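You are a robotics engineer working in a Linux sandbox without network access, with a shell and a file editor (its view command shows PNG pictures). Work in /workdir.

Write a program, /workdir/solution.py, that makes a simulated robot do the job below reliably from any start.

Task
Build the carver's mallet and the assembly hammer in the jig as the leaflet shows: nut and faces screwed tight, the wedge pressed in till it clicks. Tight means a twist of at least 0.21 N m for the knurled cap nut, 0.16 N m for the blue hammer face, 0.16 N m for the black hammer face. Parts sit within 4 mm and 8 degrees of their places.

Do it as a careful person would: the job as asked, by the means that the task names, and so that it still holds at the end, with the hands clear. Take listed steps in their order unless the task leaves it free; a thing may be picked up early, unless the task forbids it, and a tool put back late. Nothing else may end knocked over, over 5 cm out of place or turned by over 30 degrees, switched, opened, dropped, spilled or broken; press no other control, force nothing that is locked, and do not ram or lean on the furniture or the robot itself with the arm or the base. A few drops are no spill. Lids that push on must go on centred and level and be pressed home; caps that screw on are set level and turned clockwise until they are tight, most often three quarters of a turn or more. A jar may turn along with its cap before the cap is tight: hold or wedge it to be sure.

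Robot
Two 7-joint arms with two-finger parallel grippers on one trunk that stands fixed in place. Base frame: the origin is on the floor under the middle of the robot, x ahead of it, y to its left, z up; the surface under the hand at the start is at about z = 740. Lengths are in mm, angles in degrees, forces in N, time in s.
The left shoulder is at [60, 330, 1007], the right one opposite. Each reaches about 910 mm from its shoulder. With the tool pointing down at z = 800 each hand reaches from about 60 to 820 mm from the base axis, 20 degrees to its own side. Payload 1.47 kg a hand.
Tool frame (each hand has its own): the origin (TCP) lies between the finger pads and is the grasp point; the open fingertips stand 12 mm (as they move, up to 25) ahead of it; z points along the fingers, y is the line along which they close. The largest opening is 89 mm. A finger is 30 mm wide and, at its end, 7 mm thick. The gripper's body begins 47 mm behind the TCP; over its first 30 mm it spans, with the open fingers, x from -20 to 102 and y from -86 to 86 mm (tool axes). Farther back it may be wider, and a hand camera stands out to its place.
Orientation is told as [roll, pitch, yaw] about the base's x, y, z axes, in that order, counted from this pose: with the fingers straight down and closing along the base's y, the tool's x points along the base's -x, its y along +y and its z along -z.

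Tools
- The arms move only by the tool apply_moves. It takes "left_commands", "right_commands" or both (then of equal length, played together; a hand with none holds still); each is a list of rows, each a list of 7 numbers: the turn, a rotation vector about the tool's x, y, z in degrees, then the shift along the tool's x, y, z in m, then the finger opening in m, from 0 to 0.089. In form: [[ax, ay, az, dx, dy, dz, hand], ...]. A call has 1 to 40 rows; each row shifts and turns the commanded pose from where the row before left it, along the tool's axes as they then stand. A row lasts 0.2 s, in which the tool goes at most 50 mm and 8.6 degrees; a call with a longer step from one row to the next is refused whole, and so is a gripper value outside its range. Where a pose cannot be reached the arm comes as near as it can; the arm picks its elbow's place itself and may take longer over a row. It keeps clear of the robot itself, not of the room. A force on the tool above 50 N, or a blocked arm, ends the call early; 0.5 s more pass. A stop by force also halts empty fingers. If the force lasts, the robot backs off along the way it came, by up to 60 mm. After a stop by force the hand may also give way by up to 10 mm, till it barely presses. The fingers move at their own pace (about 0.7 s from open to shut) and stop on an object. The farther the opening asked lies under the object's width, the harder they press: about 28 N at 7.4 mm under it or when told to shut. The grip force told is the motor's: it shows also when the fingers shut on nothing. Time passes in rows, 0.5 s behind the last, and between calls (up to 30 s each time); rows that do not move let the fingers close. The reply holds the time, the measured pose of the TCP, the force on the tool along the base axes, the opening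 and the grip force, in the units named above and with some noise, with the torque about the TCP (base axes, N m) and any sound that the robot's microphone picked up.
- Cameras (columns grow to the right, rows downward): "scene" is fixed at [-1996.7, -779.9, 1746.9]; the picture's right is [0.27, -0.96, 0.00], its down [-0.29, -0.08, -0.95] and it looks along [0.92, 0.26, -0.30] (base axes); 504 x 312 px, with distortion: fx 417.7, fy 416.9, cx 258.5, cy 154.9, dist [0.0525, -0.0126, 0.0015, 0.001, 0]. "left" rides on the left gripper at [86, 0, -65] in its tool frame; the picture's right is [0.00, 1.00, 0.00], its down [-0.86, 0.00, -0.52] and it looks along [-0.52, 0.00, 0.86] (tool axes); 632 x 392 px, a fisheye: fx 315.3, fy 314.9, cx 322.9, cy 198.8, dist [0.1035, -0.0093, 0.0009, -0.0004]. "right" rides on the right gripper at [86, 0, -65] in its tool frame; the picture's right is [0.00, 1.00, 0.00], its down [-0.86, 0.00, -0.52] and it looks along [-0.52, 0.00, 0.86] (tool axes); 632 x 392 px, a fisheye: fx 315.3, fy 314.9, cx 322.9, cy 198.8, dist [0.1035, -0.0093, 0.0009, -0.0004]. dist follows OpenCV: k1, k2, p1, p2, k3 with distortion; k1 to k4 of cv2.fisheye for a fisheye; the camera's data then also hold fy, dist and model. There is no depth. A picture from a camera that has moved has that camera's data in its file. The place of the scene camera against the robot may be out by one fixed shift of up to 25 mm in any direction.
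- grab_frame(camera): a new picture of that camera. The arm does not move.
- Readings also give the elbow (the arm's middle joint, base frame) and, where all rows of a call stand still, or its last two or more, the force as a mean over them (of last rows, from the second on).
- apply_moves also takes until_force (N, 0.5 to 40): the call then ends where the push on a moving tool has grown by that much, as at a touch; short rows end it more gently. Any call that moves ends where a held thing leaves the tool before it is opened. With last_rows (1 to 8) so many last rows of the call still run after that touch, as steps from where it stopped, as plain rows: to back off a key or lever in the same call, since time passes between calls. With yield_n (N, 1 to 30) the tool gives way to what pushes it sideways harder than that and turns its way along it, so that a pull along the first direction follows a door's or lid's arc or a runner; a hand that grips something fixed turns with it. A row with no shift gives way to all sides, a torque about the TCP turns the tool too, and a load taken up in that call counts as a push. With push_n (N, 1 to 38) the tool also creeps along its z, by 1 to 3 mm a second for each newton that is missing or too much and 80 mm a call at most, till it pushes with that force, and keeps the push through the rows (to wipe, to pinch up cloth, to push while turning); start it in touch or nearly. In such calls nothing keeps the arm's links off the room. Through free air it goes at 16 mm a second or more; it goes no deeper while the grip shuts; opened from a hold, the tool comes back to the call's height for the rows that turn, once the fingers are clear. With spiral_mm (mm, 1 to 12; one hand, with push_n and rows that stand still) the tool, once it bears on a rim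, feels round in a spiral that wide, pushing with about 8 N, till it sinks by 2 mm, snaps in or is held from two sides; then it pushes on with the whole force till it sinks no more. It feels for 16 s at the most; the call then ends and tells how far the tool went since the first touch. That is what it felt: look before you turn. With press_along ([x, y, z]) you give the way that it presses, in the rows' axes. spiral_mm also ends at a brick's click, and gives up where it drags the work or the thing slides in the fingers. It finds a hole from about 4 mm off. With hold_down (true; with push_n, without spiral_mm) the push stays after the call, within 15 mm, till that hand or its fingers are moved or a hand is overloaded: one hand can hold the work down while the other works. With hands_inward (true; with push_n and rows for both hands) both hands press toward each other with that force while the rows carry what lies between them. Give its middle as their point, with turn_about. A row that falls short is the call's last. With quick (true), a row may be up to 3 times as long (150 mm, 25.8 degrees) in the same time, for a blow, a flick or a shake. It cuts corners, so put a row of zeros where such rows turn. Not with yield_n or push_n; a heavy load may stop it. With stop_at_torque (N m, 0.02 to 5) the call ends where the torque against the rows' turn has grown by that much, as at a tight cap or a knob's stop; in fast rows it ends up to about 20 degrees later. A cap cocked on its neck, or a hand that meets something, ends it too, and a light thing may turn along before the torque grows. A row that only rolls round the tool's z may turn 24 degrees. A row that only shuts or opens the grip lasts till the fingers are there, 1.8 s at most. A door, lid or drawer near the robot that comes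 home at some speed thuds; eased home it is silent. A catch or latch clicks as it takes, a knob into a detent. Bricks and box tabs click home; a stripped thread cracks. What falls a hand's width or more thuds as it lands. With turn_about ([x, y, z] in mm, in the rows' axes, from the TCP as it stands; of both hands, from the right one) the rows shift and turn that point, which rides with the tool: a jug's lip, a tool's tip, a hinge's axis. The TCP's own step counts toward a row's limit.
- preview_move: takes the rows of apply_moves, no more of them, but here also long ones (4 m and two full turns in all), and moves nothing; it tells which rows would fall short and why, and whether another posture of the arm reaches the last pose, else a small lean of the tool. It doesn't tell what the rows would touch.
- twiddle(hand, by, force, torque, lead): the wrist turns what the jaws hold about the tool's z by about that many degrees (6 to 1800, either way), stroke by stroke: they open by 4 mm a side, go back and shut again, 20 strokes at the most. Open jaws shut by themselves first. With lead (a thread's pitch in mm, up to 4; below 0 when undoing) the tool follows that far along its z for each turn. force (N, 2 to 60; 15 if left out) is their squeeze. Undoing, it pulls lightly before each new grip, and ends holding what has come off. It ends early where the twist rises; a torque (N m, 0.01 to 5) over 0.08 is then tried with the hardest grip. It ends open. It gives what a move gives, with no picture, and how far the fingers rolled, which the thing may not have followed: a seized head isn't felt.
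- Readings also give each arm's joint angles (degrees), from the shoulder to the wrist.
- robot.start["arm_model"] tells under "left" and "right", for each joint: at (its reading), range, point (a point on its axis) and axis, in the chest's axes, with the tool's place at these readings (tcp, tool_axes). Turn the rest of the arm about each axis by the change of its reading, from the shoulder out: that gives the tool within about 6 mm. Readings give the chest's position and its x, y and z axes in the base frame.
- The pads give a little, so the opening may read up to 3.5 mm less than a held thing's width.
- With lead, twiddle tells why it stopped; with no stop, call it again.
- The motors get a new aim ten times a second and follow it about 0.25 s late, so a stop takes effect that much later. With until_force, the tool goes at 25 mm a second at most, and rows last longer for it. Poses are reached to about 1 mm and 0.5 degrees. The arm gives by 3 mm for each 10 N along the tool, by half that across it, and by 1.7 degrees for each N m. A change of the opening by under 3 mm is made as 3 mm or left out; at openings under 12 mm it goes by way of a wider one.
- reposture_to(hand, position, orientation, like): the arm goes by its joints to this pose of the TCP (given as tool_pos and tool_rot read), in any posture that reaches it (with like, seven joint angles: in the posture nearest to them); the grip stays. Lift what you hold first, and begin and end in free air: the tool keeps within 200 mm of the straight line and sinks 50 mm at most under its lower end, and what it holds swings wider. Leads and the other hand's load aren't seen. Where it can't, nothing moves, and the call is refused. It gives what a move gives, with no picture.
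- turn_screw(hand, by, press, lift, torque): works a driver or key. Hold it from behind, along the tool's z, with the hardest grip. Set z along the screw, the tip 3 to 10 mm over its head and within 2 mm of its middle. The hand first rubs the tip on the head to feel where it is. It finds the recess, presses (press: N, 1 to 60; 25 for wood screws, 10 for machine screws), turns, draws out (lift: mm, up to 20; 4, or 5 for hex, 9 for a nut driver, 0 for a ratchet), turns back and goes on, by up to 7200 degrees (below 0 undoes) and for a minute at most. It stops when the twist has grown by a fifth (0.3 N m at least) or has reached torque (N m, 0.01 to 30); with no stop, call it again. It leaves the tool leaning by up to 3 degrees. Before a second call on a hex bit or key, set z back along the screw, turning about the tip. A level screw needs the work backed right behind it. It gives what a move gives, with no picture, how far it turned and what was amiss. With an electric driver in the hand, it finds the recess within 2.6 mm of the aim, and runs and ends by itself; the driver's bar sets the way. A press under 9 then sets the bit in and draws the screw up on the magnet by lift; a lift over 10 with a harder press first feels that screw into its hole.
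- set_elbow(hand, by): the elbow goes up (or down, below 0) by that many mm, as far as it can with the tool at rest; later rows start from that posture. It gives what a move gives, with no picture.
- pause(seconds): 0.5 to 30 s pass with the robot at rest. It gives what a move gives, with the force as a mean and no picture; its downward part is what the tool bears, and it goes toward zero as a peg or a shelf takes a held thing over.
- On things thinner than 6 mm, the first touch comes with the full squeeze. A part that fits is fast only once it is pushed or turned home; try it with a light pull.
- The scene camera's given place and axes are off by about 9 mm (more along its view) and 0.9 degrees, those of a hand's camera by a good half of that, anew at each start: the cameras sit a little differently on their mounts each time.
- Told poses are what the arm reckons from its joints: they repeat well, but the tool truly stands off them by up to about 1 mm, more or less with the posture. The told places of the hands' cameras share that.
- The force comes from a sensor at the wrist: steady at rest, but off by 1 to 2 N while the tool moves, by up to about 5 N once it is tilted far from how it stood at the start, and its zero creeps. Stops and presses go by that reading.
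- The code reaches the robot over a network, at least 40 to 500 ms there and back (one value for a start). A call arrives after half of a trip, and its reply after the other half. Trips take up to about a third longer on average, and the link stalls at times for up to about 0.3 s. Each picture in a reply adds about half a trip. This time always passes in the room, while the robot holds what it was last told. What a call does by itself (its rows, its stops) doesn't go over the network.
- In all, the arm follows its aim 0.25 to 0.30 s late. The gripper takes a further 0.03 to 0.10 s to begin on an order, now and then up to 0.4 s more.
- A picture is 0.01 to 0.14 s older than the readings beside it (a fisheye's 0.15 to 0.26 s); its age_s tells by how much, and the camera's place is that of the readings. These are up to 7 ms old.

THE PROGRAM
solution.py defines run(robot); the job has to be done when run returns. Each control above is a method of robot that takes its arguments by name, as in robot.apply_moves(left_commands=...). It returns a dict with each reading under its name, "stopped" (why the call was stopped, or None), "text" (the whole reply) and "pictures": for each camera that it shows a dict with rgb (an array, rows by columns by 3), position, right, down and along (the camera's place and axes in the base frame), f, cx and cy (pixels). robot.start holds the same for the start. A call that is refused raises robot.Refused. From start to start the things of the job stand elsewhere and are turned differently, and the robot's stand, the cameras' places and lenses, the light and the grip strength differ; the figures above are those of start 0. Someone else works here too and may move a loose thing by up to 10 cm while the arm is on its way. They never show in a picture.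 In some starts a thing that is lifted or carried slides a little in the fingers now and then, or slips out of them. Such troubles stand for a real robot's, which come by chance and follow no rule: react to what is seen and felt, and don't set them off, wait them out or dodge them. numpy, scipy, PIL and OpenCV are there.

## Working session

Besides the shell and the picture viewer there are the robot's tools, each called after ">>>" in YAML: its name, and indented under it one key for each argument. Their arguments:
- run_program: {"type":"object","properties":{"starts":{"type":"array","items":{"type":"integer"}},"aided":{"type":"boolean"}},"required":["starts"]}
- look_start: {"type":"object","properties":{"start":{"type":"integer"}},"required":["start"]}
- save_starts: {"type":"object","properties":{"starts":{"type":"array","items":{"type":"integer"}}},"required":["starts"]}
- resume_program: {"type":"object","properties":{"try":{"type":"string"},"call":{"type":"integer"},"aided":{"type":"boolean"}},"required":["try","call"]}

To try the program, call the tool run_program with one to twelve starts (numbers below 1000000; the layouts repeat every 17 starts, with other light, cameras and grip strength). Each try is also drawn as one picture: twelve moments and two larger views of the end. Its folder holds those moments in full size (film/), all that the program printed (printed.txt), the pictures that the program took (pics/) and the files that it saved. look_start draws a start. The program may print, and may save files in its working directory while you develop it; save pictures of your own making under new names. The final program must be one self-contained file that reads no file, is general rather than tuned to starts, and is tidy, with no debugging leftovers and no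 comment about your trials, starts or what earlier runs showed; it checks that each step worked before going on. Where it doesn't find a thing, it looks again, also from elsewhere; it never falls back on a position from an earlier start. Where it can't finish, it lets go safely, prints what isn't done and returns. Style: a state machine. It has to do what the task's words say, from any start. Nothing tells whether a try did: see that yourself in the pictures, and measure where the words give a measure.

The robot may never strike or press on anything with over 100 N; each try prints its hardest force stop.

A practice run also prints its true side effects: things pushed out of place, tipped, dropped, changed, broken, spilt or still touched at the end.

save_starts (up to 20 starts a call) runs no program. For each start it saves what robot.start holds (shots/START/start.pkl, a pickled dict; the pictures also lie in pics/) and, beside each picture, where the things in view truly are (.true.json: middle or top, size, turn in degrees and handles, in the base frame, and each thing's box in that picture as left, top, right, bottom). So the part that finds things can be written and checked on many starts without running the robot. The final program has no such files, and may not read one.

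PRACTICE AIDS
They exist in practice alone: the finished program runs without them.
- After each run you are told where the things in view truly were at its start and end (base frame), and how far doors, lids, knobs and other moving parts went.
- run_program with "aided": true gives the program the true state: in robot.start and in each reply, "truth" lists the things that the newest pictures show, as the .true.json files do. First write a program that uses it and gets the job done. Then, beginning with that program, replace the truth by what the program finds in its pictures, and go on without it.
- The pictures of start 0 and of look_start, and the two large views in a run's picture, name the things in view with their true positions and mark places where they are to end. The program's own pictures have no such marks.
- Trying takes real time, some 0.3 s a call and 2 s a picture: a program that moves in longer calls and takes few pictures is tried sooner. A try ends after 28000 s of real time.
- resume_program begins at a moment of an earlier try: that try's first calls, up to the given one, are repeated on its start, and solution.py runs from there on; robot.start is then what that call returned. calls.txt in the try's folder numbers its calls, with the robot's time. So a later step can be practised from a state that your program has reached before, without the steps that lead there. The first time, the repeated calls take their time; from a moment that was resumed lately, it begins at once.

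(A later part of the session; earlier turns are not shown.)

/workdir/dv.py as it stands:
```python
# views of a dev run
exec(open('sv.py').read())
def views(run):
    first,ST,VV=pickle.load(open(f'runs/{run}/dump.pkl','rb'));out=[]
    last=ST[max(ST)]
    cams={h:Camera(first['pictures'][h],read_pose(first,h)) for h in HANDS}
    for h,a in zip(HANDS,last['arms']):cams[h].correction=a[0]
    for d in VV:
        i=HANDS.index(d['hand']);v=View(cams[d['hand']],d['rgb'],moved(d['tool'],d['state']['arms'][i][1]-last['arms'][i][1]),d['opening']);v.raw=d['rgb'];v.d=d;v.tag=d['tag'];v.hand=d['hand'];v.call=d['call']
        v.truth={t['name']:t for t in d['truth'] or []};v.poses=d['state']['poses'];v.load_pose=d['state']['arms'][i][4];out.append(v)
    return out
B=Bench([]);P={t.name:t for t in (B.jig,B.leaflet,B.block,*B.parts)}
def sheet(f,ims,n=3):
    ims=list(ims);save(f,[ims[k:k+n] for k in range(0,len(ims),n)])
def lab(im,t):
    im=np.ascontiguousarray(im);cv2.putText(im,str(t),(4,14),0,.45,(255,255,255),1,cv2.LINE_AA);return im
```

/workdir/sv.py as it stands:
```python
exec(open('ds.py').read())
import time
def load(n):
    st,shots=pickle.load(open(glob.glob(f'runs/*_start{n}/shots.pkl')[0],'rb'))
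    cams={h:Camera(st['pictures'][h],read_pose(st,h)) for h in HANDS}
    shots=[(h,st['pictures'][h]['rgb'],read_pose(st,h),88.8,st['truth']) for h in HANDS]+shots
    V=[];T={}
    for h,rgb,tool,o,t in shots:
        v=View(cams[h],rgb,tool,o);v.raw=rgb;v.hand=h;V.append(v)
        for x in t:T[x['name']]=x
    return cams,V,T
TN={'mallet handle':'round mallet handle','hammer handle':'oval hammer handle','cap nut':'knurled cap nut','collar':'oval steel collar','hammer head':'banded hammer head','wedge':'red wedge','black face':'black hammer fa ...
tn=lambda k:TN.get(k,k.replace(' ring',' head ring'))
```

```bash
cd /workdir && cat src/20_view.py src/65_find.py; ls runs | tail -n 30 | tr '\n' ' '; df -h . | tail -1
```

```text
# ----------------------------------------------------------------- cameras

def fingertip(opening):
    """How far the fingertips stand ahead of the TCP: they swing on 55 mm links."""
    return np.sqrt(55.0 ** 2 - (opening / 2 - 8.9) ** 2) - 30.0


def finger_shape(opening):
    shape, tip = Shape(), fingertip(opening)
    for side in (-1, 1):
        for inner, outer, front, back in ((0, 8, 0, 25), (0, 16, 25, 45), (-6, 42, 45, 70)):
            near, far = sorted((side * (opening / 2 + inner), side * (opening / 2 + outer)))
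            shape.add_box((-15.5, near, tip - back), (15.5, far, tip - front), edges=False)
    return shape


class Camera:
    """A hand's fisheye, with corrections to the mount and lens that the robot tells."""

    DOUBT = np.array([4, 4, 4, 0.6, 0.6, 0.6, 1.0, 1.0, 1.0])

    def __init__(self, picture, tool):
        told = shift(*picture["position"])
        axes = np.array([picture["right"], picture["down"], picture["along"]]).T
        told[:3, :3] = Rotation.from_matrix(axes).as_matrix()
        self.told_mount = inverse(tool) @ told
        self.focal = np.array([picture["f"], picture["fy"]])
        self.centre = np.array([picture["cx"], picture["cy"]])
        self.distortion = np.r_[1.0, picture["dist"]][::-1]
        self.correction = np.zeros(len(self.DOUBT))

    @property
    def mount(self):
        return self.told_mount @ nudge(self.correction)

    def pixels(self, points):
        radius = np.hypot(points[..., 0], points[..., 1]) + 1e-9
        theta = np.arctan2(radius, points[..., 2])
        scale = theta * np.polyval(self.distortion, np.minimum(theta, 1.5) ** 2) / radius
        focal, centre = self.focal + self.correction[6], self.centre + self.correction[7:9]
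        return points[..., :2] * scale[..., None] * focal + centre


def sample(image, pixels, outside=0):
    flat = pixels.reshape(len(pixels), -1, 2).astype(np.float32)
    values = cv2.remap(image, flat, None, cv2.INTER_LINEAR, borderValue=[outside] * 4)
    return values.reshape(pixels.shape[:-1] + image.shape[2:])


class View:
    """One picture of a hand's camera, taken at rest."""

    def __init__(self, camera, rgb, tool, opening):
        self.camera, self.tool = camera, tool
        self.rgb = cv2.GaussianBlur(np.asarray(rgb, np.float32), (0, 0), 0.7)
        self.noise = 0.3 + np.median(length(np.diff(self.rgb, axis=1)))
        self.fingers = finger_shape(opening)

    @cached_property
    def tints(self):
        """Brightness, redness and blueness of each pixel, less those of the mat, the least red wide area."""
        red, green, blue = np.log(self.rgb + 12).transpose(2, 0, 1)
        tints = np.dstack([(red + green + blue) / 3, red - green, blue - green])
        some = tints[::3, ::3].reshape(-1, 3)
        return tints - np.median(some[abs(some[:, 1] - np.percentile(some[:, 1], 14)) < 0.05], axis=0)

    @property
    def pose(self):
        return self.tool @ self.camera.mount

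    def pixels(self, points):
        return self.camera.pixels(carry(inverse(self.pose), points))

    def window(self, others):
        """A mask of the pixels that lie clear of the fingers and of the other (shape, pose)."""
        mask = np.zeros(self.rgb.shape[:2], np.uint8)
        mask[5:-5, 5:-5] = 1
        for shape, pose in [(self.fingers, self.tool), *others]:
            for centre, half, _ in shape.bulk:
                corners = self.pixels(carry(pose @ centre, CORNERS * np.add(half, 3)))
                cv2.fillConvexPoly(mask, cv2.convexHull(corners.astype(np.int32)), 0)
        return mask

    def shows(self, points, others=()):
        """Which points lie in the picture, with neither the fingers nor the other (shape, pose) before them."""
        pixels, eye = self.pixels(points), place(self.pose)
        seen = np.all((pixels > 4) & (pixels < np.array(self.rgb.shape[1::-1]) - 5), axis=-1)
        for shape, pose in [(self.fingers, self.tool), *others]:
            back = inverse(pose)
            seen[seen] = ~shape.screens(carry(back, points[seen]), carry(back, eye))
        return seen

    def trace(self, shape, pose, others=()):
        """The visible outline of a shape: its points, their pixels, the normals there, and weights."""
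        points, tangents, weights = shape.outline(place(inverse(pose) @ self.pose))
        seen = self.shows(carry(pose, points), others)
        points, tangents = points[seen], tangents[seen]
        pixels = self.pixels(carry(pose, points))
        way = unit(self.pixels(carry(pose, points + 0.1 * tangents)) - pixels)
        return points, pixels, way[:, ::-1] * (1, -1), weights[seen]

    def nearest_edges(self, pixels, normals, reach):
        """For each pixel the distance along its normal to the likeliest edge, and how clear that is."""
        steps = np.arange(-np.ceil(reach) - 1.5, np.ceil(reach) + 1.6, 0.5)
        line = pixels[:, None] + steps[:, None] * normals[:, None]
        aside = (normals[:, ::-1] * (1, -1))[:, None]
        before, middle, after = (sample(self.rgb, line + k * aside) for k in (-1.3, 0, 1.3))
        colour = (before + middle + after) / 3
        slope = length(colour[:, 2:] - colour[:, :-2])
        askew = length(after - before)[:, 2:-2] / 2.6
        left, top, right, steps = slope[:, :-2], slope[:, 1:-1], slope[:, 2:], steps[2:-2]
        peak = (top >= left) & (top > right) & (top > 1.5 * askew)
        clear = peak * np.clip(top / self.noise - 1.0, 0, None)
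        best = np.argmax(np.sqrt(clear) * np.exp(-(steps / reach) ** 2), axis=1)
        left, top, right, clear = (a[np.arange(len(best)), best] for a in (left, top, right, clear))
        offsets = steps[best] + 0.25 * (left - right) / np.minimum(left - 2 * top + right, -1e-6)
        return np.where(clear > 0, offsets, 0.0), clear / (clear + 1.0)


@dataclass
class Match:
    """Outline points of a shape and the picture's edges that they belong on."""
    view: View
    points: np.ndarray
    targets: np.ndarray
    normals: np.ndarray
    weights: np.ndarray
    clear: np.ndarray

    def gaps(self, pose):
        return dot(self.view.pixels(carry(pose, self.points)) - self.targets, self.normals)

    def support(self, pose):
        return np.sum(self.weights * np.minimum(2 * self.clear, 1) * np.exp(-(self.gaps(pose) / 1.3) ** 2))


def match_outline(view, shape, pose, reach, others=()):
    points, pixels, normals, weights = view.trace(shape, pose, others)
    if len(points) < 8:
        return None
    offsets, clear = view.nearest_edges(pixels, normals, reach)
    return Match(view, points, pixels + offsets[:, None] * normals, normals, weights, clear)


def fit(views, shape, pose, doubt, reaches=(5, 3, 2), others=(), frame=None, cameras=(), settled=None):
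    """Moves a shape, and corrects the given cameras, till its outline lies on the pictures' edges.

    Doubt: how far it may shift along and turn about the axes of the frame. Settled: matches known beforehand.
    Returns the pose and the share of the outline that the pictures bear out.
    """
    frame = shift(*place(pose)) if frame is None else frame
    start = inverse(frame) @ pose
    doubt = np.concatenate([doubt] + [camera.DOUBT for camera in cameras])
    state = np.concatenate([np.zeros(6)] + [camera.correction for camera in cameras])
    free = np.flatnonzero(doubt)

    def adopt(values):
        for camera, correction in zip(cameras, values[6:].reshape(-1, len(Camera.DOUBT))):
            camera.correction = correction.copy()
        return frame @ nudge(values) @ start

    def gaps(values):
        trial = adopt(values)
        return np.concatenate([match.gaps(trial) for match in matches])

    for reach in reaches:
        matches = settled or list(filter(None, (match_outline(view, shape, pose, reach, others) for view in views)))
        if not matches:
            return pose, 0.0
        now = gaps(state)
        slopes = np.array([gaps(state + 0.01 * way) - now for way in np.eye(len(state))[free]]).T / 0.01
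        trust, step = np.concatenate([match.weights * match.clear for match in matches]), np.zeros(len(free))
        for scale in (reach, reach / 2, reach / 3):
            weighted = slopes.T * trust / (1 + ((now + slopes @ step) / scale) ** 2)
            step = -np.linalg.solve(weighted @ slopes + np.diag(doubt[free] ** -2.0),
                                    weighted @ now + state[free] / doubt[free] ** 2)
        state[free] += step
        pose = adopt(state)
    return pose, sum(match.support(pose) for match in matches) / sum(match.weights.sum() for match in matches)


# ------------------------------------------------------------ finding things

class Chart:
    """The table from straight above, as some views show it between the (shape, pose) things that stand on it."""

    CELL = 2.0

    def __init__(self, views, table, standing=(), low=(180, -720), high=(980, 680)):
        self.views, self.table, self.standing = views, table, standing
        axes = [np.arange(start, end, self.CELL, dtype=np.float32) for start, end in zip(low, high)]
        self.cells = np.dstack(np.meshgrid(*axes, table, indexing="ij"))
        self.layers = {}
        self.unclaimed = np.ones(self.cells.shape[:2], np.float32)

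    def layer(self, level):
        """Each view's tints at that height over the table, and how much each view counts there."""
        if level not in self.layers:
            coarse, size = self.cells[2::5, 2::5] + level * Z, self.cells.shape[1::-1]
            tints, weights = [], []
            for view in self.views:
                pixels = cv2.resize(view.pixels(coarse).astype(np.float32), size)
                sight = place(view.pose) - coarse
                merit = (unit(sight)[..., 2] ** 4 * (300 / length(sight)) ** 2).astype(np.float32)
                tints.append(sample(view.tints, pixels))
                weights.append(sample(view.window(self.standing), pixels) * cv2.resize(merit, size))
            self.layers = {level: (tints, weights / (np.sum(weights, axis=0) + 0.01))}
        return self.layers[level]

    def likeness(self, tint, level):
        """How well the table matches a tint at that height. Bare metal takes any colour but the mat's."""
        if tint is METAL:
            return np.sum(self.layer(level)[1], axis=0) - self.likeness(MAT, level)
        middle, spread = np.reshape(tint, (2, 3))
        total = 0
        for tints, weight in zip(*self.layer(level)):
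            off = cv2.transform(tints, np.c_[np.diag(1 / spread), -middle / spread])
            total += weight / (1 + np.square(cv2.transform(off * off, np.ones((1, 3))) / 1.5))
        return total

    def stencil(self, shape, pose):
        """Positive where the shape covers the table, negative round it."""
        corners = carry(pose, shape.corners())
        count = int(np.max(length(corners[:, :2])) / self.CELL) + 5
        steps = np.arange(-count, count + 1) * self.CELL
        heights = np.linspace(1, min(np.max(corners[:, 2]), 50) - 1, 7)
        points = np.stack(np.meshgrid(steps, steps, heights, indexing="ij"), axis=-1)
        inside = np.any(shape.depth(carry(inverse(pose), points)) > -0.3, axis=2).astype(np.float32)
        rim = cv2.dilate(inside, cv2.getStructuringElement(cv2.MORPH_ELLIPSE, (9, 9))) - inside
        return inside / inside.sum() - 0.9 * rim / rim.sum()

    def peaks(self, likeness, stencil, yaws, count):
        """The (score, spot on the table) at which the turned stencil matches best."""
        middle = (len(stencil) // 2,) * 2
        turned = (cv2.warpAffine(stencil, cv2.getRotationMatrix2D(middle, float(yaw), 1), stencil.shape)
                  for yaw in yaws)
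        scores = np.array([cv2.filter2D(likeness, -1, each, borderType=cv2.BORDER_CONSTANT) for each in turned])
        best, found = scores.max(axis=0) * self.unclaimed, []
        floor = max(0.12, 0.4 * best.max())
        while len(found) < count and best.max() > floor:
            i, j = np.unravel_index(np.argmax(best), best.shape)
            found.append((best[i, j], shift(*self.cells[i, j]) @ turn(Z, yaws[np.argmax(scores[:, i, j])])))
            cv2.circle(best, (int(j), int(i)), 15, 0, -1)
        return found

    def best_views(self, point, count=3):
        def merit(view):
            sight = place(view.pose) - point
            shown = np.mean(view.shows(point + 20 * CORNERS * (1, 1, 0), self.standing))
            return (shown - 0.6) * sight[2] / length(sight) ** 2
        return [view for view in sorted(self.views, key=merit)[-count:] if merit(view) > 0]

    def claim(self, shape, pose):
        """Keeps later searches off the place of a thing."""
        corners = (carry(pose, shape.corners()) - self.cells[0, 0])[:, 1::-1] / self.CELL
        cv2.fillConvexPoly(self.unclaimed, cv2.convexHull(corners.astype(np.int32)), 0)

    def sightings(self, thing):
        """The likeliest (merit, pose) of a thing: by its colour and outline from above, then by its edges."""
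        stencil, found = self.stencil(thing.shape, thing.lies), []
        folds = thing.folds_from_above(thing.lies)
        yaws = np.arange(0, 360 / folds, 15 if len(stencil) < 60 else 6)
        likeness = self.likeness(thing.tint, thing.level)
        for score, spot in self.peaks(likeness, stencil, yaws, 6 if thing.tint is METAL else 2):
            views = self.best_views(place(spot))
            for yaw in () if not views else (0, 180) if folds == 1 else (0,):
                pose, support = thing.refit(views, spot @ turn(Z, yaw) @ thing.lies, (6, 4, 2.5, 2))
                found.append((support * np.sqrt(score) * thing.right_way_round(views, pose), pose))
        return found

    def find(self, things):
        """The poses of those things that the chart shows, by thing. Coloured things claim their places first."""
        poses = {}
        for metal in (False, True):
            group = sorted((thing for thing in things if (thing.tint is METAL) == metal), key=lambda thing: thing.level)
            sightings = [(merit, pose, thing) for thing in group for merit, pose in self.sightings(thing)]
            for merit, pose, thing in sorted(sightings, key=lambda sighting: -sighting[0]):
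                cell = (thing.middle(pose) - self.cells[0, 0])[None, None, 1::-1] / self.CELL
                if merit > 0.3 and thing not in poses and sample(self.unclaimed, cell).item() > 0.5:
                    poses[thing] = pose
                    self.claim(thing.shape, pose)
        return poses

    def mat(self):
        """Points of the table well inside the mat's edge."""
        green = (self.likeness(MAT, 0) > 0.6).astype(np.uint8)
        outlines, _ = cv2.findContours(green, cv2.RETR_EXTERNAL, cv2.CHAIN_APPROX_SIMPLE)
        edge = cv2.convexHull(max(outlines, key=cv2.contourArea))
        inner = cv2.erode(cv2.fillConvexPoly(0 * green, edge, 1), np.ones((61, 61)), borderValue=0)
        return self.cells[::10, ::10][inner[::10, ::10] > 0]

    def jig(self, thing):
        """Roughly the pose of the jig, which faces the robot; or None."""
        likeness = self.likeness(thing.tint, thing.level) / 2 + self.likeness(METAL, thing.level) / 2
        for score, spot in self.peaks(likeness, self.stencil(thing.shape, thing.lies), np.arange(-40, 41, 2), 1):
            if score > 0.4:
                return spot
        return None

    def leaflet(self, thing):
        """The leaflet's pose by its lower edge, with paper behind it and mat before and beside it; or None."""
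        x, y = np.mgrid[-130:131, -130:131] * self.CELL
        behind = (x > 0) & (x < 24)
        paper, before = behind & (abs(y) < 212), (x < 0) & (x > -16) & (abs(y) < 212)
        ends, beside = paper & (abs(y) > 180), behind & (abs(y) > 216) & (abs(y) < 250)
        stencil = sum(share * patch / patch.sum()
                      for share, patch in ((0.3, paper), (-0.3, before), (0.2, ends), (-0.2, beside)))
        likeness = self.likeness(thing.tint, thing.level) - self.likeness(MAT, thing.level)
        found = []
        for score, spot in self.peaks(likeness, stencil, np.arange(-30, 31, 2), 3):
            pose, support = fit(self.views, thing.shape, spot, (8, 15, 0, 0, 0, 3), (12, 8, 5, 3))
            found.append((score * (support + 0.5), pose))
        merit, pose = max(found, key=lambda sighting: sighting[0], default=(0, None))
        return pose if merit > 0.2 else None


def calibrate(views, jig, guess):
    """Corrects the camera of these views by the jig; returns the jig's pose and how well it fits."""
    def match_alone(view):
        best, support = guess, 0.0
        for offset in sorted(itertools.product(range(-24, 25, 12), repeat=2), key=length):
            if support < 0.84:
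                trial = fit([view], jig, shift(*offset) @ guess, (10, 10, 8, 1, 1, 2), (12, 8, 5, 3, 2))
                best, support = max((best, support), trial, key=lambda result: result[1])
        return match_outline(view, jig, best, 2) if support > 0.75 else None

    matches = list(filter(None, (match_alone(view) for view in views if len(view.trace(jig, guess)[0]) > 250)))
    if len(matches) < 3:
        return guess, 0.0
    views, doubt = [match.view for match in matches], (10, 10, 3, 0.1, 0.1, 2)
    pose, _ = fit(views, jig, guess, doubt, (30, 6), cameras=[views[0].camera], settled=matches)
    return fit(views, jig, pose, doubt, (2, 1.5), cameras=[views[0].camera])


007_start42 007_start43 007_start44 007_start45 008_start3 008_start4 009_start3 010_start0 010_start12 010_start3 010_start4 011_start12 012_start12 012_start3 012_start4 012_start7 013_start4 014_start4 015_start4 016_start4 017_start12 017_start3 017_start4 017_start7 018_start4 019_start12 019_start3 019_start4 019_start7 020_start4 /dev/vda        252G  2.7G   79G   4% /
```

```bash
cd /workdir && cat src/10_shape.py src/15_parts.py
```

```text
# ------------------------------------------------------------------ shapes

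def oval(a, b, power, count):
    """Points and outward normals round a superellipse."""
    phi = np.arange(count) * 2 * np.pi / count
    way = np.stack([np.cos(phi), np.sin(phi)], axis=1)
    way /= (np.sum(abs(way) ** power, axis=1) ** (1 / power))[:, None]
    normal = unit(np.sign(way) * abs(way) ** (power - 1) / (a, b))
    return np.c_[way * (a, b), np.zeros(count)], np.c_[normal, np.zeros(count)]


class Shape:
    """A rigid thing: the edges that a camera sees of it and the room that it fills."""

    RAY_STEPS = np.r_[1.5:12:1.5, 12:60:3, 60:140:5]

    def __init__(self, spacing=2.0):
        self.spacing = spacing
        self.edges = np.zeros((0, 13))
        self.skins = []
        self.solids = []
        self.hollows = []
        self.bulk = []

    def add_edge(self, points, tangents, normal_a, normal_b, rounding=0.0):
        columns = np.broadcast_arrays(points, tangents, normal_a, normal_b)
        self.edges = np.r_[self.edges, np.c_[np.hstack(columns), np.full(len(points), rounding)]]

    def add_line(self, start, end, normal_a=Z, normal_b=Z, rounding=0.0):
        start, way = np.asarray(start, float), np.subtract(end, start)
        count = max(2, int(length(way) / self.spacing))
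        shares = (np.arange(count)[:, None] + 0.8) / (count + 0.6)
        self.add_edge(start + shares * way, unit(way), normal_a, normal_b, rounding)

    def add_rim(self, centre, a, b, facing, side, power=2, rounding=0.0):
        """An oval edge. Facing: 1 up, -1 down, 0 painted on a wall. Side: 1 outer, -1 bore, 0 painted on a face."""
        points, out = oval(a, b, power, max(16, int(np.pi * (a + b) / self.spacing)))
        flat, wall = facing * Z, side * out
        self.add_edge(points + centre, np.cross(Z, out), flat if facing else wall, wall if side else flat, rounding)

    def add_loft(self, sections, power=2, pose=np.eye(4), hollow=False):
        """A body through oval sections (z, half width in x, half width in y)."""
        z, a, b = np.array(sections, float).T
        back = inverse(pose)

        def depth(points):
            p = carry(back, points)
            half_x, half_y = np.interp(p[..., 2], z, a), np.interp(p[..., 2], z, b)
            x, y = abs(p[..., 0]) + 1e-6, abs(p[..., 1]) + 1e-6
            share = ((x / half_x) ** power + (y / half_y) ** power) ** (1 / power)
            return np.minimum(np.hypot(x, y) * (1 / share - 1), np.minimum(p[..., 2] - z[0], z[-1] - p[..., 2]))

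        (self.hollows if hollow else self.solids).append(depth)
        if not hollow:
            half = max(a), max(b), (z[-1] - z[0]) / 2
            self.bulk.append((pose @ shift(z=z[0] + half[2]), half, min(half[:2])))
            levels = np.linspace(z[0] + 1, z[-1] - 1, max(2, int((z[-1] - z[0]) / self.spacing)))
            grid = np.array([oval(np.interp(h, z, a), np.interp(h, z, b), power, 48)[0] + h * Z for h in levels])
            grid = carry(pose, grid)
            around = np.roll(grid, -1, axis=1) - np.roll(grid, 1, axis=1)
            self.skins.append((grid, unit(np.cross(around, np.gradient(grid, axis=0)))))

    def add_turned(self, profile, pose=np.eye(4), hollow=False):
        self.add_loft([(z, radius, radius) for z, radius in profile], 2, pose, hollow)

    def add_box(self, low, high, rounding=0.0, edges=True):
        middle, half = np.add(low, high) / 2, np.subtract(high, low) / 2
        self.solids.append(lambda points: np.min(half - abs(points - middle), axis=-1))
        self.bulk.append((shift(*middle), half, 0.0))
        if edges:
            for (along, u, v), s, t in itertools.product(((X, Y, Z), (Y, Z, X), (Z, X, Y)), (-1, 1), (-1, 1)):
                centre = middle + (s * u + t * v) * half
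                self.add_line(centre - along * half, centre + along * half, s * u, t * v, rounding)

    def depth(self, points):
        """About how far the points lie inside the thing; below zero outside."""
        inside = np.max([solid(points) for solid in self.solids], axis=0)
        for hollow in self.hollows:
            inside = np.minimum(inside, -hollow(points))
        return inside

    def hides(self, points, eye, margin):
        rays = points[:, None] + unit(eye - points)[:, None] * self.RAY_STEPS[:, None]
        return np.max(self.depth(rays), axis=1) > -margin

    def corners(self):
        return np.concatenate([carry(centre, CORNERS * half) for centre, half, _ in self.bulk])

    def screens(self, points, eye):
        """Which of the points, however far off, lie behind the thing."""
        corners, rays = self.corners(), points - eye + 1e-9
        crossings = np.sort([(corners.min(axis=0) - 1 - eye) / rays, (corners.max(axis=0) + 1 - eye) / rays], axis=0)
        enter = np.maximum(crossings[0].max(axis=1), 0)
        leave = np.minimum(crossings[1].min(axis=1), 1 - 2 / length(rays))
        behind = enter < leave
        samples = eye + rays[behind] * np.linspace(enter[behind], leave[behind], 24)[..., None]
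        behind[behind] = np.max(self.depth(samples), axis=0) > -0.5
        return behind

    def outline(self, eye):
        """Points, tangents and weights of the edges that are seen from there."""
        points, tangents, normal_a, normal_b, rounding = np.hsplit(self.edges, [3, 6, 9, 12])
        sight = unit(eye - points)
        front_a, front_b = dot(normal_a, sight), dot(normal_b, sight)
        painted = dot(normal_a, normal_b) > 0.99
        crease = (front_a > 0) & (front_b > 0)
        corner = normal_a + normal_b
        grazing = unit(np.cross(tangents, sight))
        grazing *= np.sign(dot(grazing, corner))[:, None]
        points = points + rounding * (np.where(crease[:, None], unit(corner), grazing) - corner)
        seen = np.maximum(front_a, front_b) > np.where(painted, 0.25, 0.0)
        found = [(points[seen], tangents[seen], np.where(crease & ~painted, 0.3, 1.0)[seen])]
        for grid, normals in self.skins:
            front = dot(normals, eye - grid)
            i, j = np.nonzero(front * np.roll(front, -1, axis=1) < 0)
            k = (j + 1) % grid.shape[1]
            share = (front[i, j] / (front[i, j] - front[i, k]))[:, None]
            limb = grid[i, j] * (1 - share) + grid[i, k] * share
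            normal = normals[i, j] * (1 - share) + normals[i, k] * share
            found.append((limb, unit(np.cross(normal, eye - limb)), np.ones(len(limb))))
        points, tangents, weights = (np.concatenate(column) for column in zip(*found))
        seen = ~self.hides(points, eye, -0.35 - 1.5 * np.clip(self.depth(points), 0, 1.2))
        return points[seen], tangents[seen], weights[seen]


# ------------------------------------------------------------------- parts
# A part's z is its axis in the assembly and starts at the side that goes on first.
# Oval parts are wide along y. The jig's x points away from the robot.

PLATE_TOP, SOCKET_TOP = 10.3, 52.3
MALLET_SOCKET, HAMMER_SOCKET = (50.0, 70.3), (-45.8, -70.2)
MALLET_SHOULDER, SPINDLE_END, MALLET_END = 118.0, 222.0, 235.0
HAMMER_SHOULDER, HAMMER_END = 180.5, 237.0
HEAD_AXIS, HEAD_END, STUD_END = 22.0, 45.0, 54.0
BLADE = 19.0


def jig_shape():
    shape = Shape(3.0)
    shape.add_box((-100.3, -115.3, 0), (100.3, 115.3, PLATE_TOP), 0.3)
    shape.edges = shape.edges[shape.edges[:, 2] > PLATE_TOP - 0.01]
    for x, y in itertools.product((-91.7, 91.7), (-106.6, 106.6)):
        shape.add_rim((x, y, PLATE_TOP + 0.3), 4.2, 4.2, 1, 0)
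    card = PLATE_TOP + 0.8
    for x in (-80.5, -20.0):
        shape.add_line((x, 101.4, card), (x, -29.2, card))
    for y in (101.4, 60.5, 42.6, 32.2, 14.4, 4.2, -29.2):
        shape.add_line((-73, y, card), (-27, y, card))
    for (x, y), a, b, power in ((MALLET_SOCKET, 16.7, 16.7, 2), (HAMMER_SOCKET, 12.3, 16.8, 2.9)):
        shape.add_turned([(PLATE_TOP, 31.6), (SOCKET_TOP, 31.6)], shift(x, y))
        shape.add_loft([(PLATE_TOP, a, b), (SOCKET_TOP + 5, a, b)], power, shift(x, y), hollow=True)
        shape.add_rim((x, y, SOCKET_TOP), 31.6, 31.6, 1, 1)
        shape.add_rim((x, y, SOCKET_TOP), a, b, 1, 0, power)
    return shape


def mallet_handle_shape():
    shape = Shape(2.5)
    shape.add_turned([(0, 13.5), (3, 15.9), (40, 16.1), (60, 15.6), (85, 13.5), (102, 13.3), (115, 15.9),
                      (MALLET_SHOULDER, 15.9)])
    shape.add_turned([(MALLET_SHOULDER, 9), (217.6, 9), (SPINDLE_END, 4.5)])
    shape.add_turned([(SPINDLE_END, 3.3), (MALLET_END, 3.3)])
    shape.add_rim(0 * Z, 15.9, 15.9, -1, 1, rounding=4.0)
    shape.add_rim(MALLET_SHOULDER * Z, 15.9, 15.9, 1, 1)
    shape.add_rim(217.6 * Z, 9, 9, 1, 1)
    shape.add_rim(MALLET_END * Z, 3.3, 3.3, 1, 1)
    return shape


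def hammer_handle_shape():
    shape = Shape(2.5)
    shape.add_loft([(0, 11.7, 16.1), (45, 11.7, 16.1), (90, 10.2, 14.5), (130, 9.3, 12), (155, 9.3, 12.2),
                    (175, 11.7, 15.6), (HAMMER_SHOULDER, 11.7, 15.6)], 2.8)
    shape.add_loft([(HAMMER_SHOULDER, 8.6, 11.9), (HAMMER_END, 8.6, 11.9)], 2.8)
    shape.add_rim(0 * Z, 11.7, 16.1, -1, 1, 2.8, 3.4)
    shape.add_rim(HAMMER_SHOULDER * Z, 11.7, 15.6, 1, 1, 2.8)
    shape.add_rim(HAMMER_END * Z, 8.6, 11.9, 1, 1, 2.8, 2.5)
    return shape


def ring_shape(height, top, bottom, bore=(9.6, 9.6), power=2, rounding=0.0):
    shape = Shape(1.8)
    shape.add_loft([(0, *bottom), (height, *top)], power)
    shape.add_loft([(-5, *bore), (height + 5, *bore)], power, hollow=True)
    for z, facing, outer in ((0, -1, bottom), (height, 1, top)):
        shape.add_rim(z * Z, *outer, facing, 1, power, rounding)
        shape.add_rim(z * Z, *bore, facing, -1, power, rounding)
    return shape


def nut_shape():
    shape = Shape(1.5)
    shape.add_turned([(0, 15.8), (13.4, 15.8), (16.2, 14), (18.4, 8), (19.8, 1)])
    shape.add_rim(0 * Z, 15.8, 15.8, -1, 1)
    shape.add_rim(13.4 * Z, 15.8, 15.8, 1, 0)
    return shape


def face_shape():
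    shape = Shape()
    shape.add_turned([(0, 22.9), (21.5, 22.9), (24, 20.5)])
    shape.add_rim(0 * Z, 22.9, 22.9, -1, 1, rounding=0.6)
    shape.add_rim(24 * Z, 22.9, 22.9, 1, 1, rounding=4.0)
    return shape


def wedge_shape():
    shape = Shape(1.2)
    shape.add_box((-6.9, -15.9, BLADE), (6.9, 15.9, 33), 1.4)
    shape.add_box((-0.5, -9.6, 0), (0.5, 9.6, BLADE + 4))
    return shape


def head_shape():
    shape = Shape()
    barrel = [(-HEAD_END, 22.8), (-22, 25), (0, 25.3), (22, 25), (HEAD_END, 22.8)]
    for end in (-1, 1):
        shape.add_rim(end * HEAD_END * Z, 22.8, 22.8, end, 1, rounding=3.0)
        shape.add_rim(end * STUD_END * Z, 3.1, 3.1, end, 1)
        shape.add_rim(end * 32.9 * Z, 23.8, 23.8, 0, 1)
        shape.add_rim(end * 40.2 * Z, 23.2, 23.2, 0, 1)
    lying = shift(z=HEAD_AXIS) @ turn(X, 90)
    shape.edges[:, :12] = (shape.edges[:, :12].reshape(-1, 4, 3) @ lying[:3, :3].T).reshape(-1, 12)
    shape.edges[:, 2] = np.clip(shape.edges[:, 2] + HEAD_AXIS, 0, 2 * HEAD_AXIS)
    shape.add_turned(barrel, lying)
    shape.add_turned([(-STUD_END, 3.1), (STUD_END, 3.1)], lying)
    shape.hollows.append(lambda points: abs(points[..., 2] - HEAD_AXIS) - HEAD_AXIS)
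    skin = shape.skins[0][0]
    skin[..., 2] = np.clip(skin[..., 2], 0, 2 * HEAD_AXIS)
    for z, facing in ((0, -1), (2 * HEAD_AXIS, 1)):
        shape.add_rim(z * Z, 9.0, 12.4, facing, 0, 2.9)
    return shape


def block_shape():
    shape = Shape(3.0)
    shape.add_box((-25, -30, 0), (25, 30, 25), 0.5)
    for x in (-3, 3):
        shape.add_line((x, -30, 25), (x, 30, 25))
    return shape


def leaflet_shape():
    """A board that leans back over its prop, from the middle of its lower edge."""
    shape = Shape(8.0)
    leaning = shift(z=4.5) @ turn(Y, 30)
    shape.add_box((0, -212, 0), (60, 212, 3), edges=False)
    shape.bulk.append((leaning @ shift(50, 0, 152), np.array([50, 214, 154]), 0.0))
    for start, end in (((0, -212, 0), (0, 212, 0)), ((0, -212, 0), (0, -212, 280)), ((0, 212, 0), (0, 212, 280))):
        shape.add_line(carry(leaning, start), carry(leaning, end))
    return shape


def rest_shape():
    """The wooden rest under a handle, from the table under the handle's butt, along x."""
    shape = Shape()
    shape.add_box((10, -27, 0), (205, 27, 10), edges=False)
    for start, end in ((18, 36), (173, 200)):
        shape.add_box((start, -26, 0), (end, 26, 28), edges=False)
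    return shape
```

```bash
cd /workdir && sed -n 1,40p ds.py; cat > t6.py <<'EOF'
exec(open('dv.py').read())
V=[v for v in views('019_start4') if v.tag[0]=='let_go']
sheet('v/a.png',[lab(cv2.resize(v.raw,None,fx=.6,fy=.6,interpolation=cv2.INTER_AREA),v.tag[1]) for v in V],4)
EOF
python3 t6.py
```

```text
note=lambda *a:None
# dataset of run 004 as Views
import glob,re,pickle,json
from PIL import Image
from scipy.optimize import least_squares
for f in sorted(glob.glob('src/[0-8]*.py')): exec(compile(open(f).read(),f,'exec'))
np.set_printoptions(precision=2,suppress=True,linewidth=170)
def load004():
    st=pickle.load(open('shots/0/start.pkl','rb'))
    cams={h:Camera(st['pictures'][h],read_pose(st,h)) for h in HANDS}
    T=[]
    for l in open('runs/004_start0/printed.txt'):
        if l.startswith('repo'):
            m=re.search(r' t [\d.]+ (\[.*?\]) (\[.*?\])',l);T.append(read_pose({'a_tool_pos':eval(m[1]),'a_tool_rot':eval(m[2])},'a'))
    V={}
    for f in sorted(glob.glob('runs/004_start0/pics/*_[lr]*.png'))[2:]:
        j=json.load(open(f[:-3]+'json'));h='left' if 'left' in f else 'right';n=int(f.split('/')[-1][:3])
        t=min(T,key=lambda t:length(place(t@cams[h].mount)-j['position'])+100*length((t@cams[h].mount)[:3,2]-j['along']))
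        o={143:70,145:50,147:30,149:15,151:0}.get(n,88.8)
        V[n]=View(cams[h],np.array(Image.open(f).convert('RGB')),t,o);V[n].raw=np.array(Image.open(f).convert('RGB'))
    return cams,V
def orth(v,pose,x0,x1,y0,y1,s,grid=10):
    A,B=np.meshgrid(np.arange(x1,x0,-s),np.arange(y1,y0,-s),indexing='ij')
    im=cv2.remap(v.raw,v.pixels(carry(pose,np.dstack([A,B,0*A]))).astype(np.float32),None,cv2.INTER_CUBIC)
    for x in np.arange(np.ceil(x0/grid)*grid,x1,grid):
        for y in np.arange(np.ceil(y0/grid)*grid,y1,grid): cv2.circle(im,(int(round((y1-y)/s)),int(round((x1-x)/s))),1,(0,255,255),-1)
        cv2.putText(im,'%d'%x,(0,int((x1-x)/s)+4),0,.35,(255,255,255))
    for y in np.arange(np.ceil(y0/grid)*grid,y1,grid): cv2.putText(im,'%d'%y,(int((y1-y)/s)-8,10),0,.35,(255,255,255))
    return im
def save(f,rows):
    rows=[np.hstack(r) for r in rows];w=max(r.shape[1] for r in rows)
    Image.fromarray(np.vstack([np.pad(r,((0,0),(0,w-r.shape[1]),(0,0))) for r in rows]).astype(np.uint8)).save(f)
def draw(v,items,sc=2,crop=None):
    im=cv2.resize(v.raw,None,fx=sc,fy=sc,interpolation=cv2.INTER_CUBIC);allp=[]
    for sh,po in items:
        _,px,_,w=v.trace(sh,po);allp.append(px)
        for p,k in zip(px,w): cv2.circle(im,tuple(int(round(x)) for x in((p+.5)*sc-.5)*16),10,(0,255,255) if k>.5 else (255,0,255),-1,cv2.LINE_AA,4)
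    if crop:
        a=np.concatenate(allp);c=((a.min(0)+a.max(0))/2*sc) if len(a) else np.array(im.shape[1::-1])/2
        im=cv2.getRectSubPix(im,crop,(float(int(c[0]))+.5,float(int(c[1]))+.5))
```

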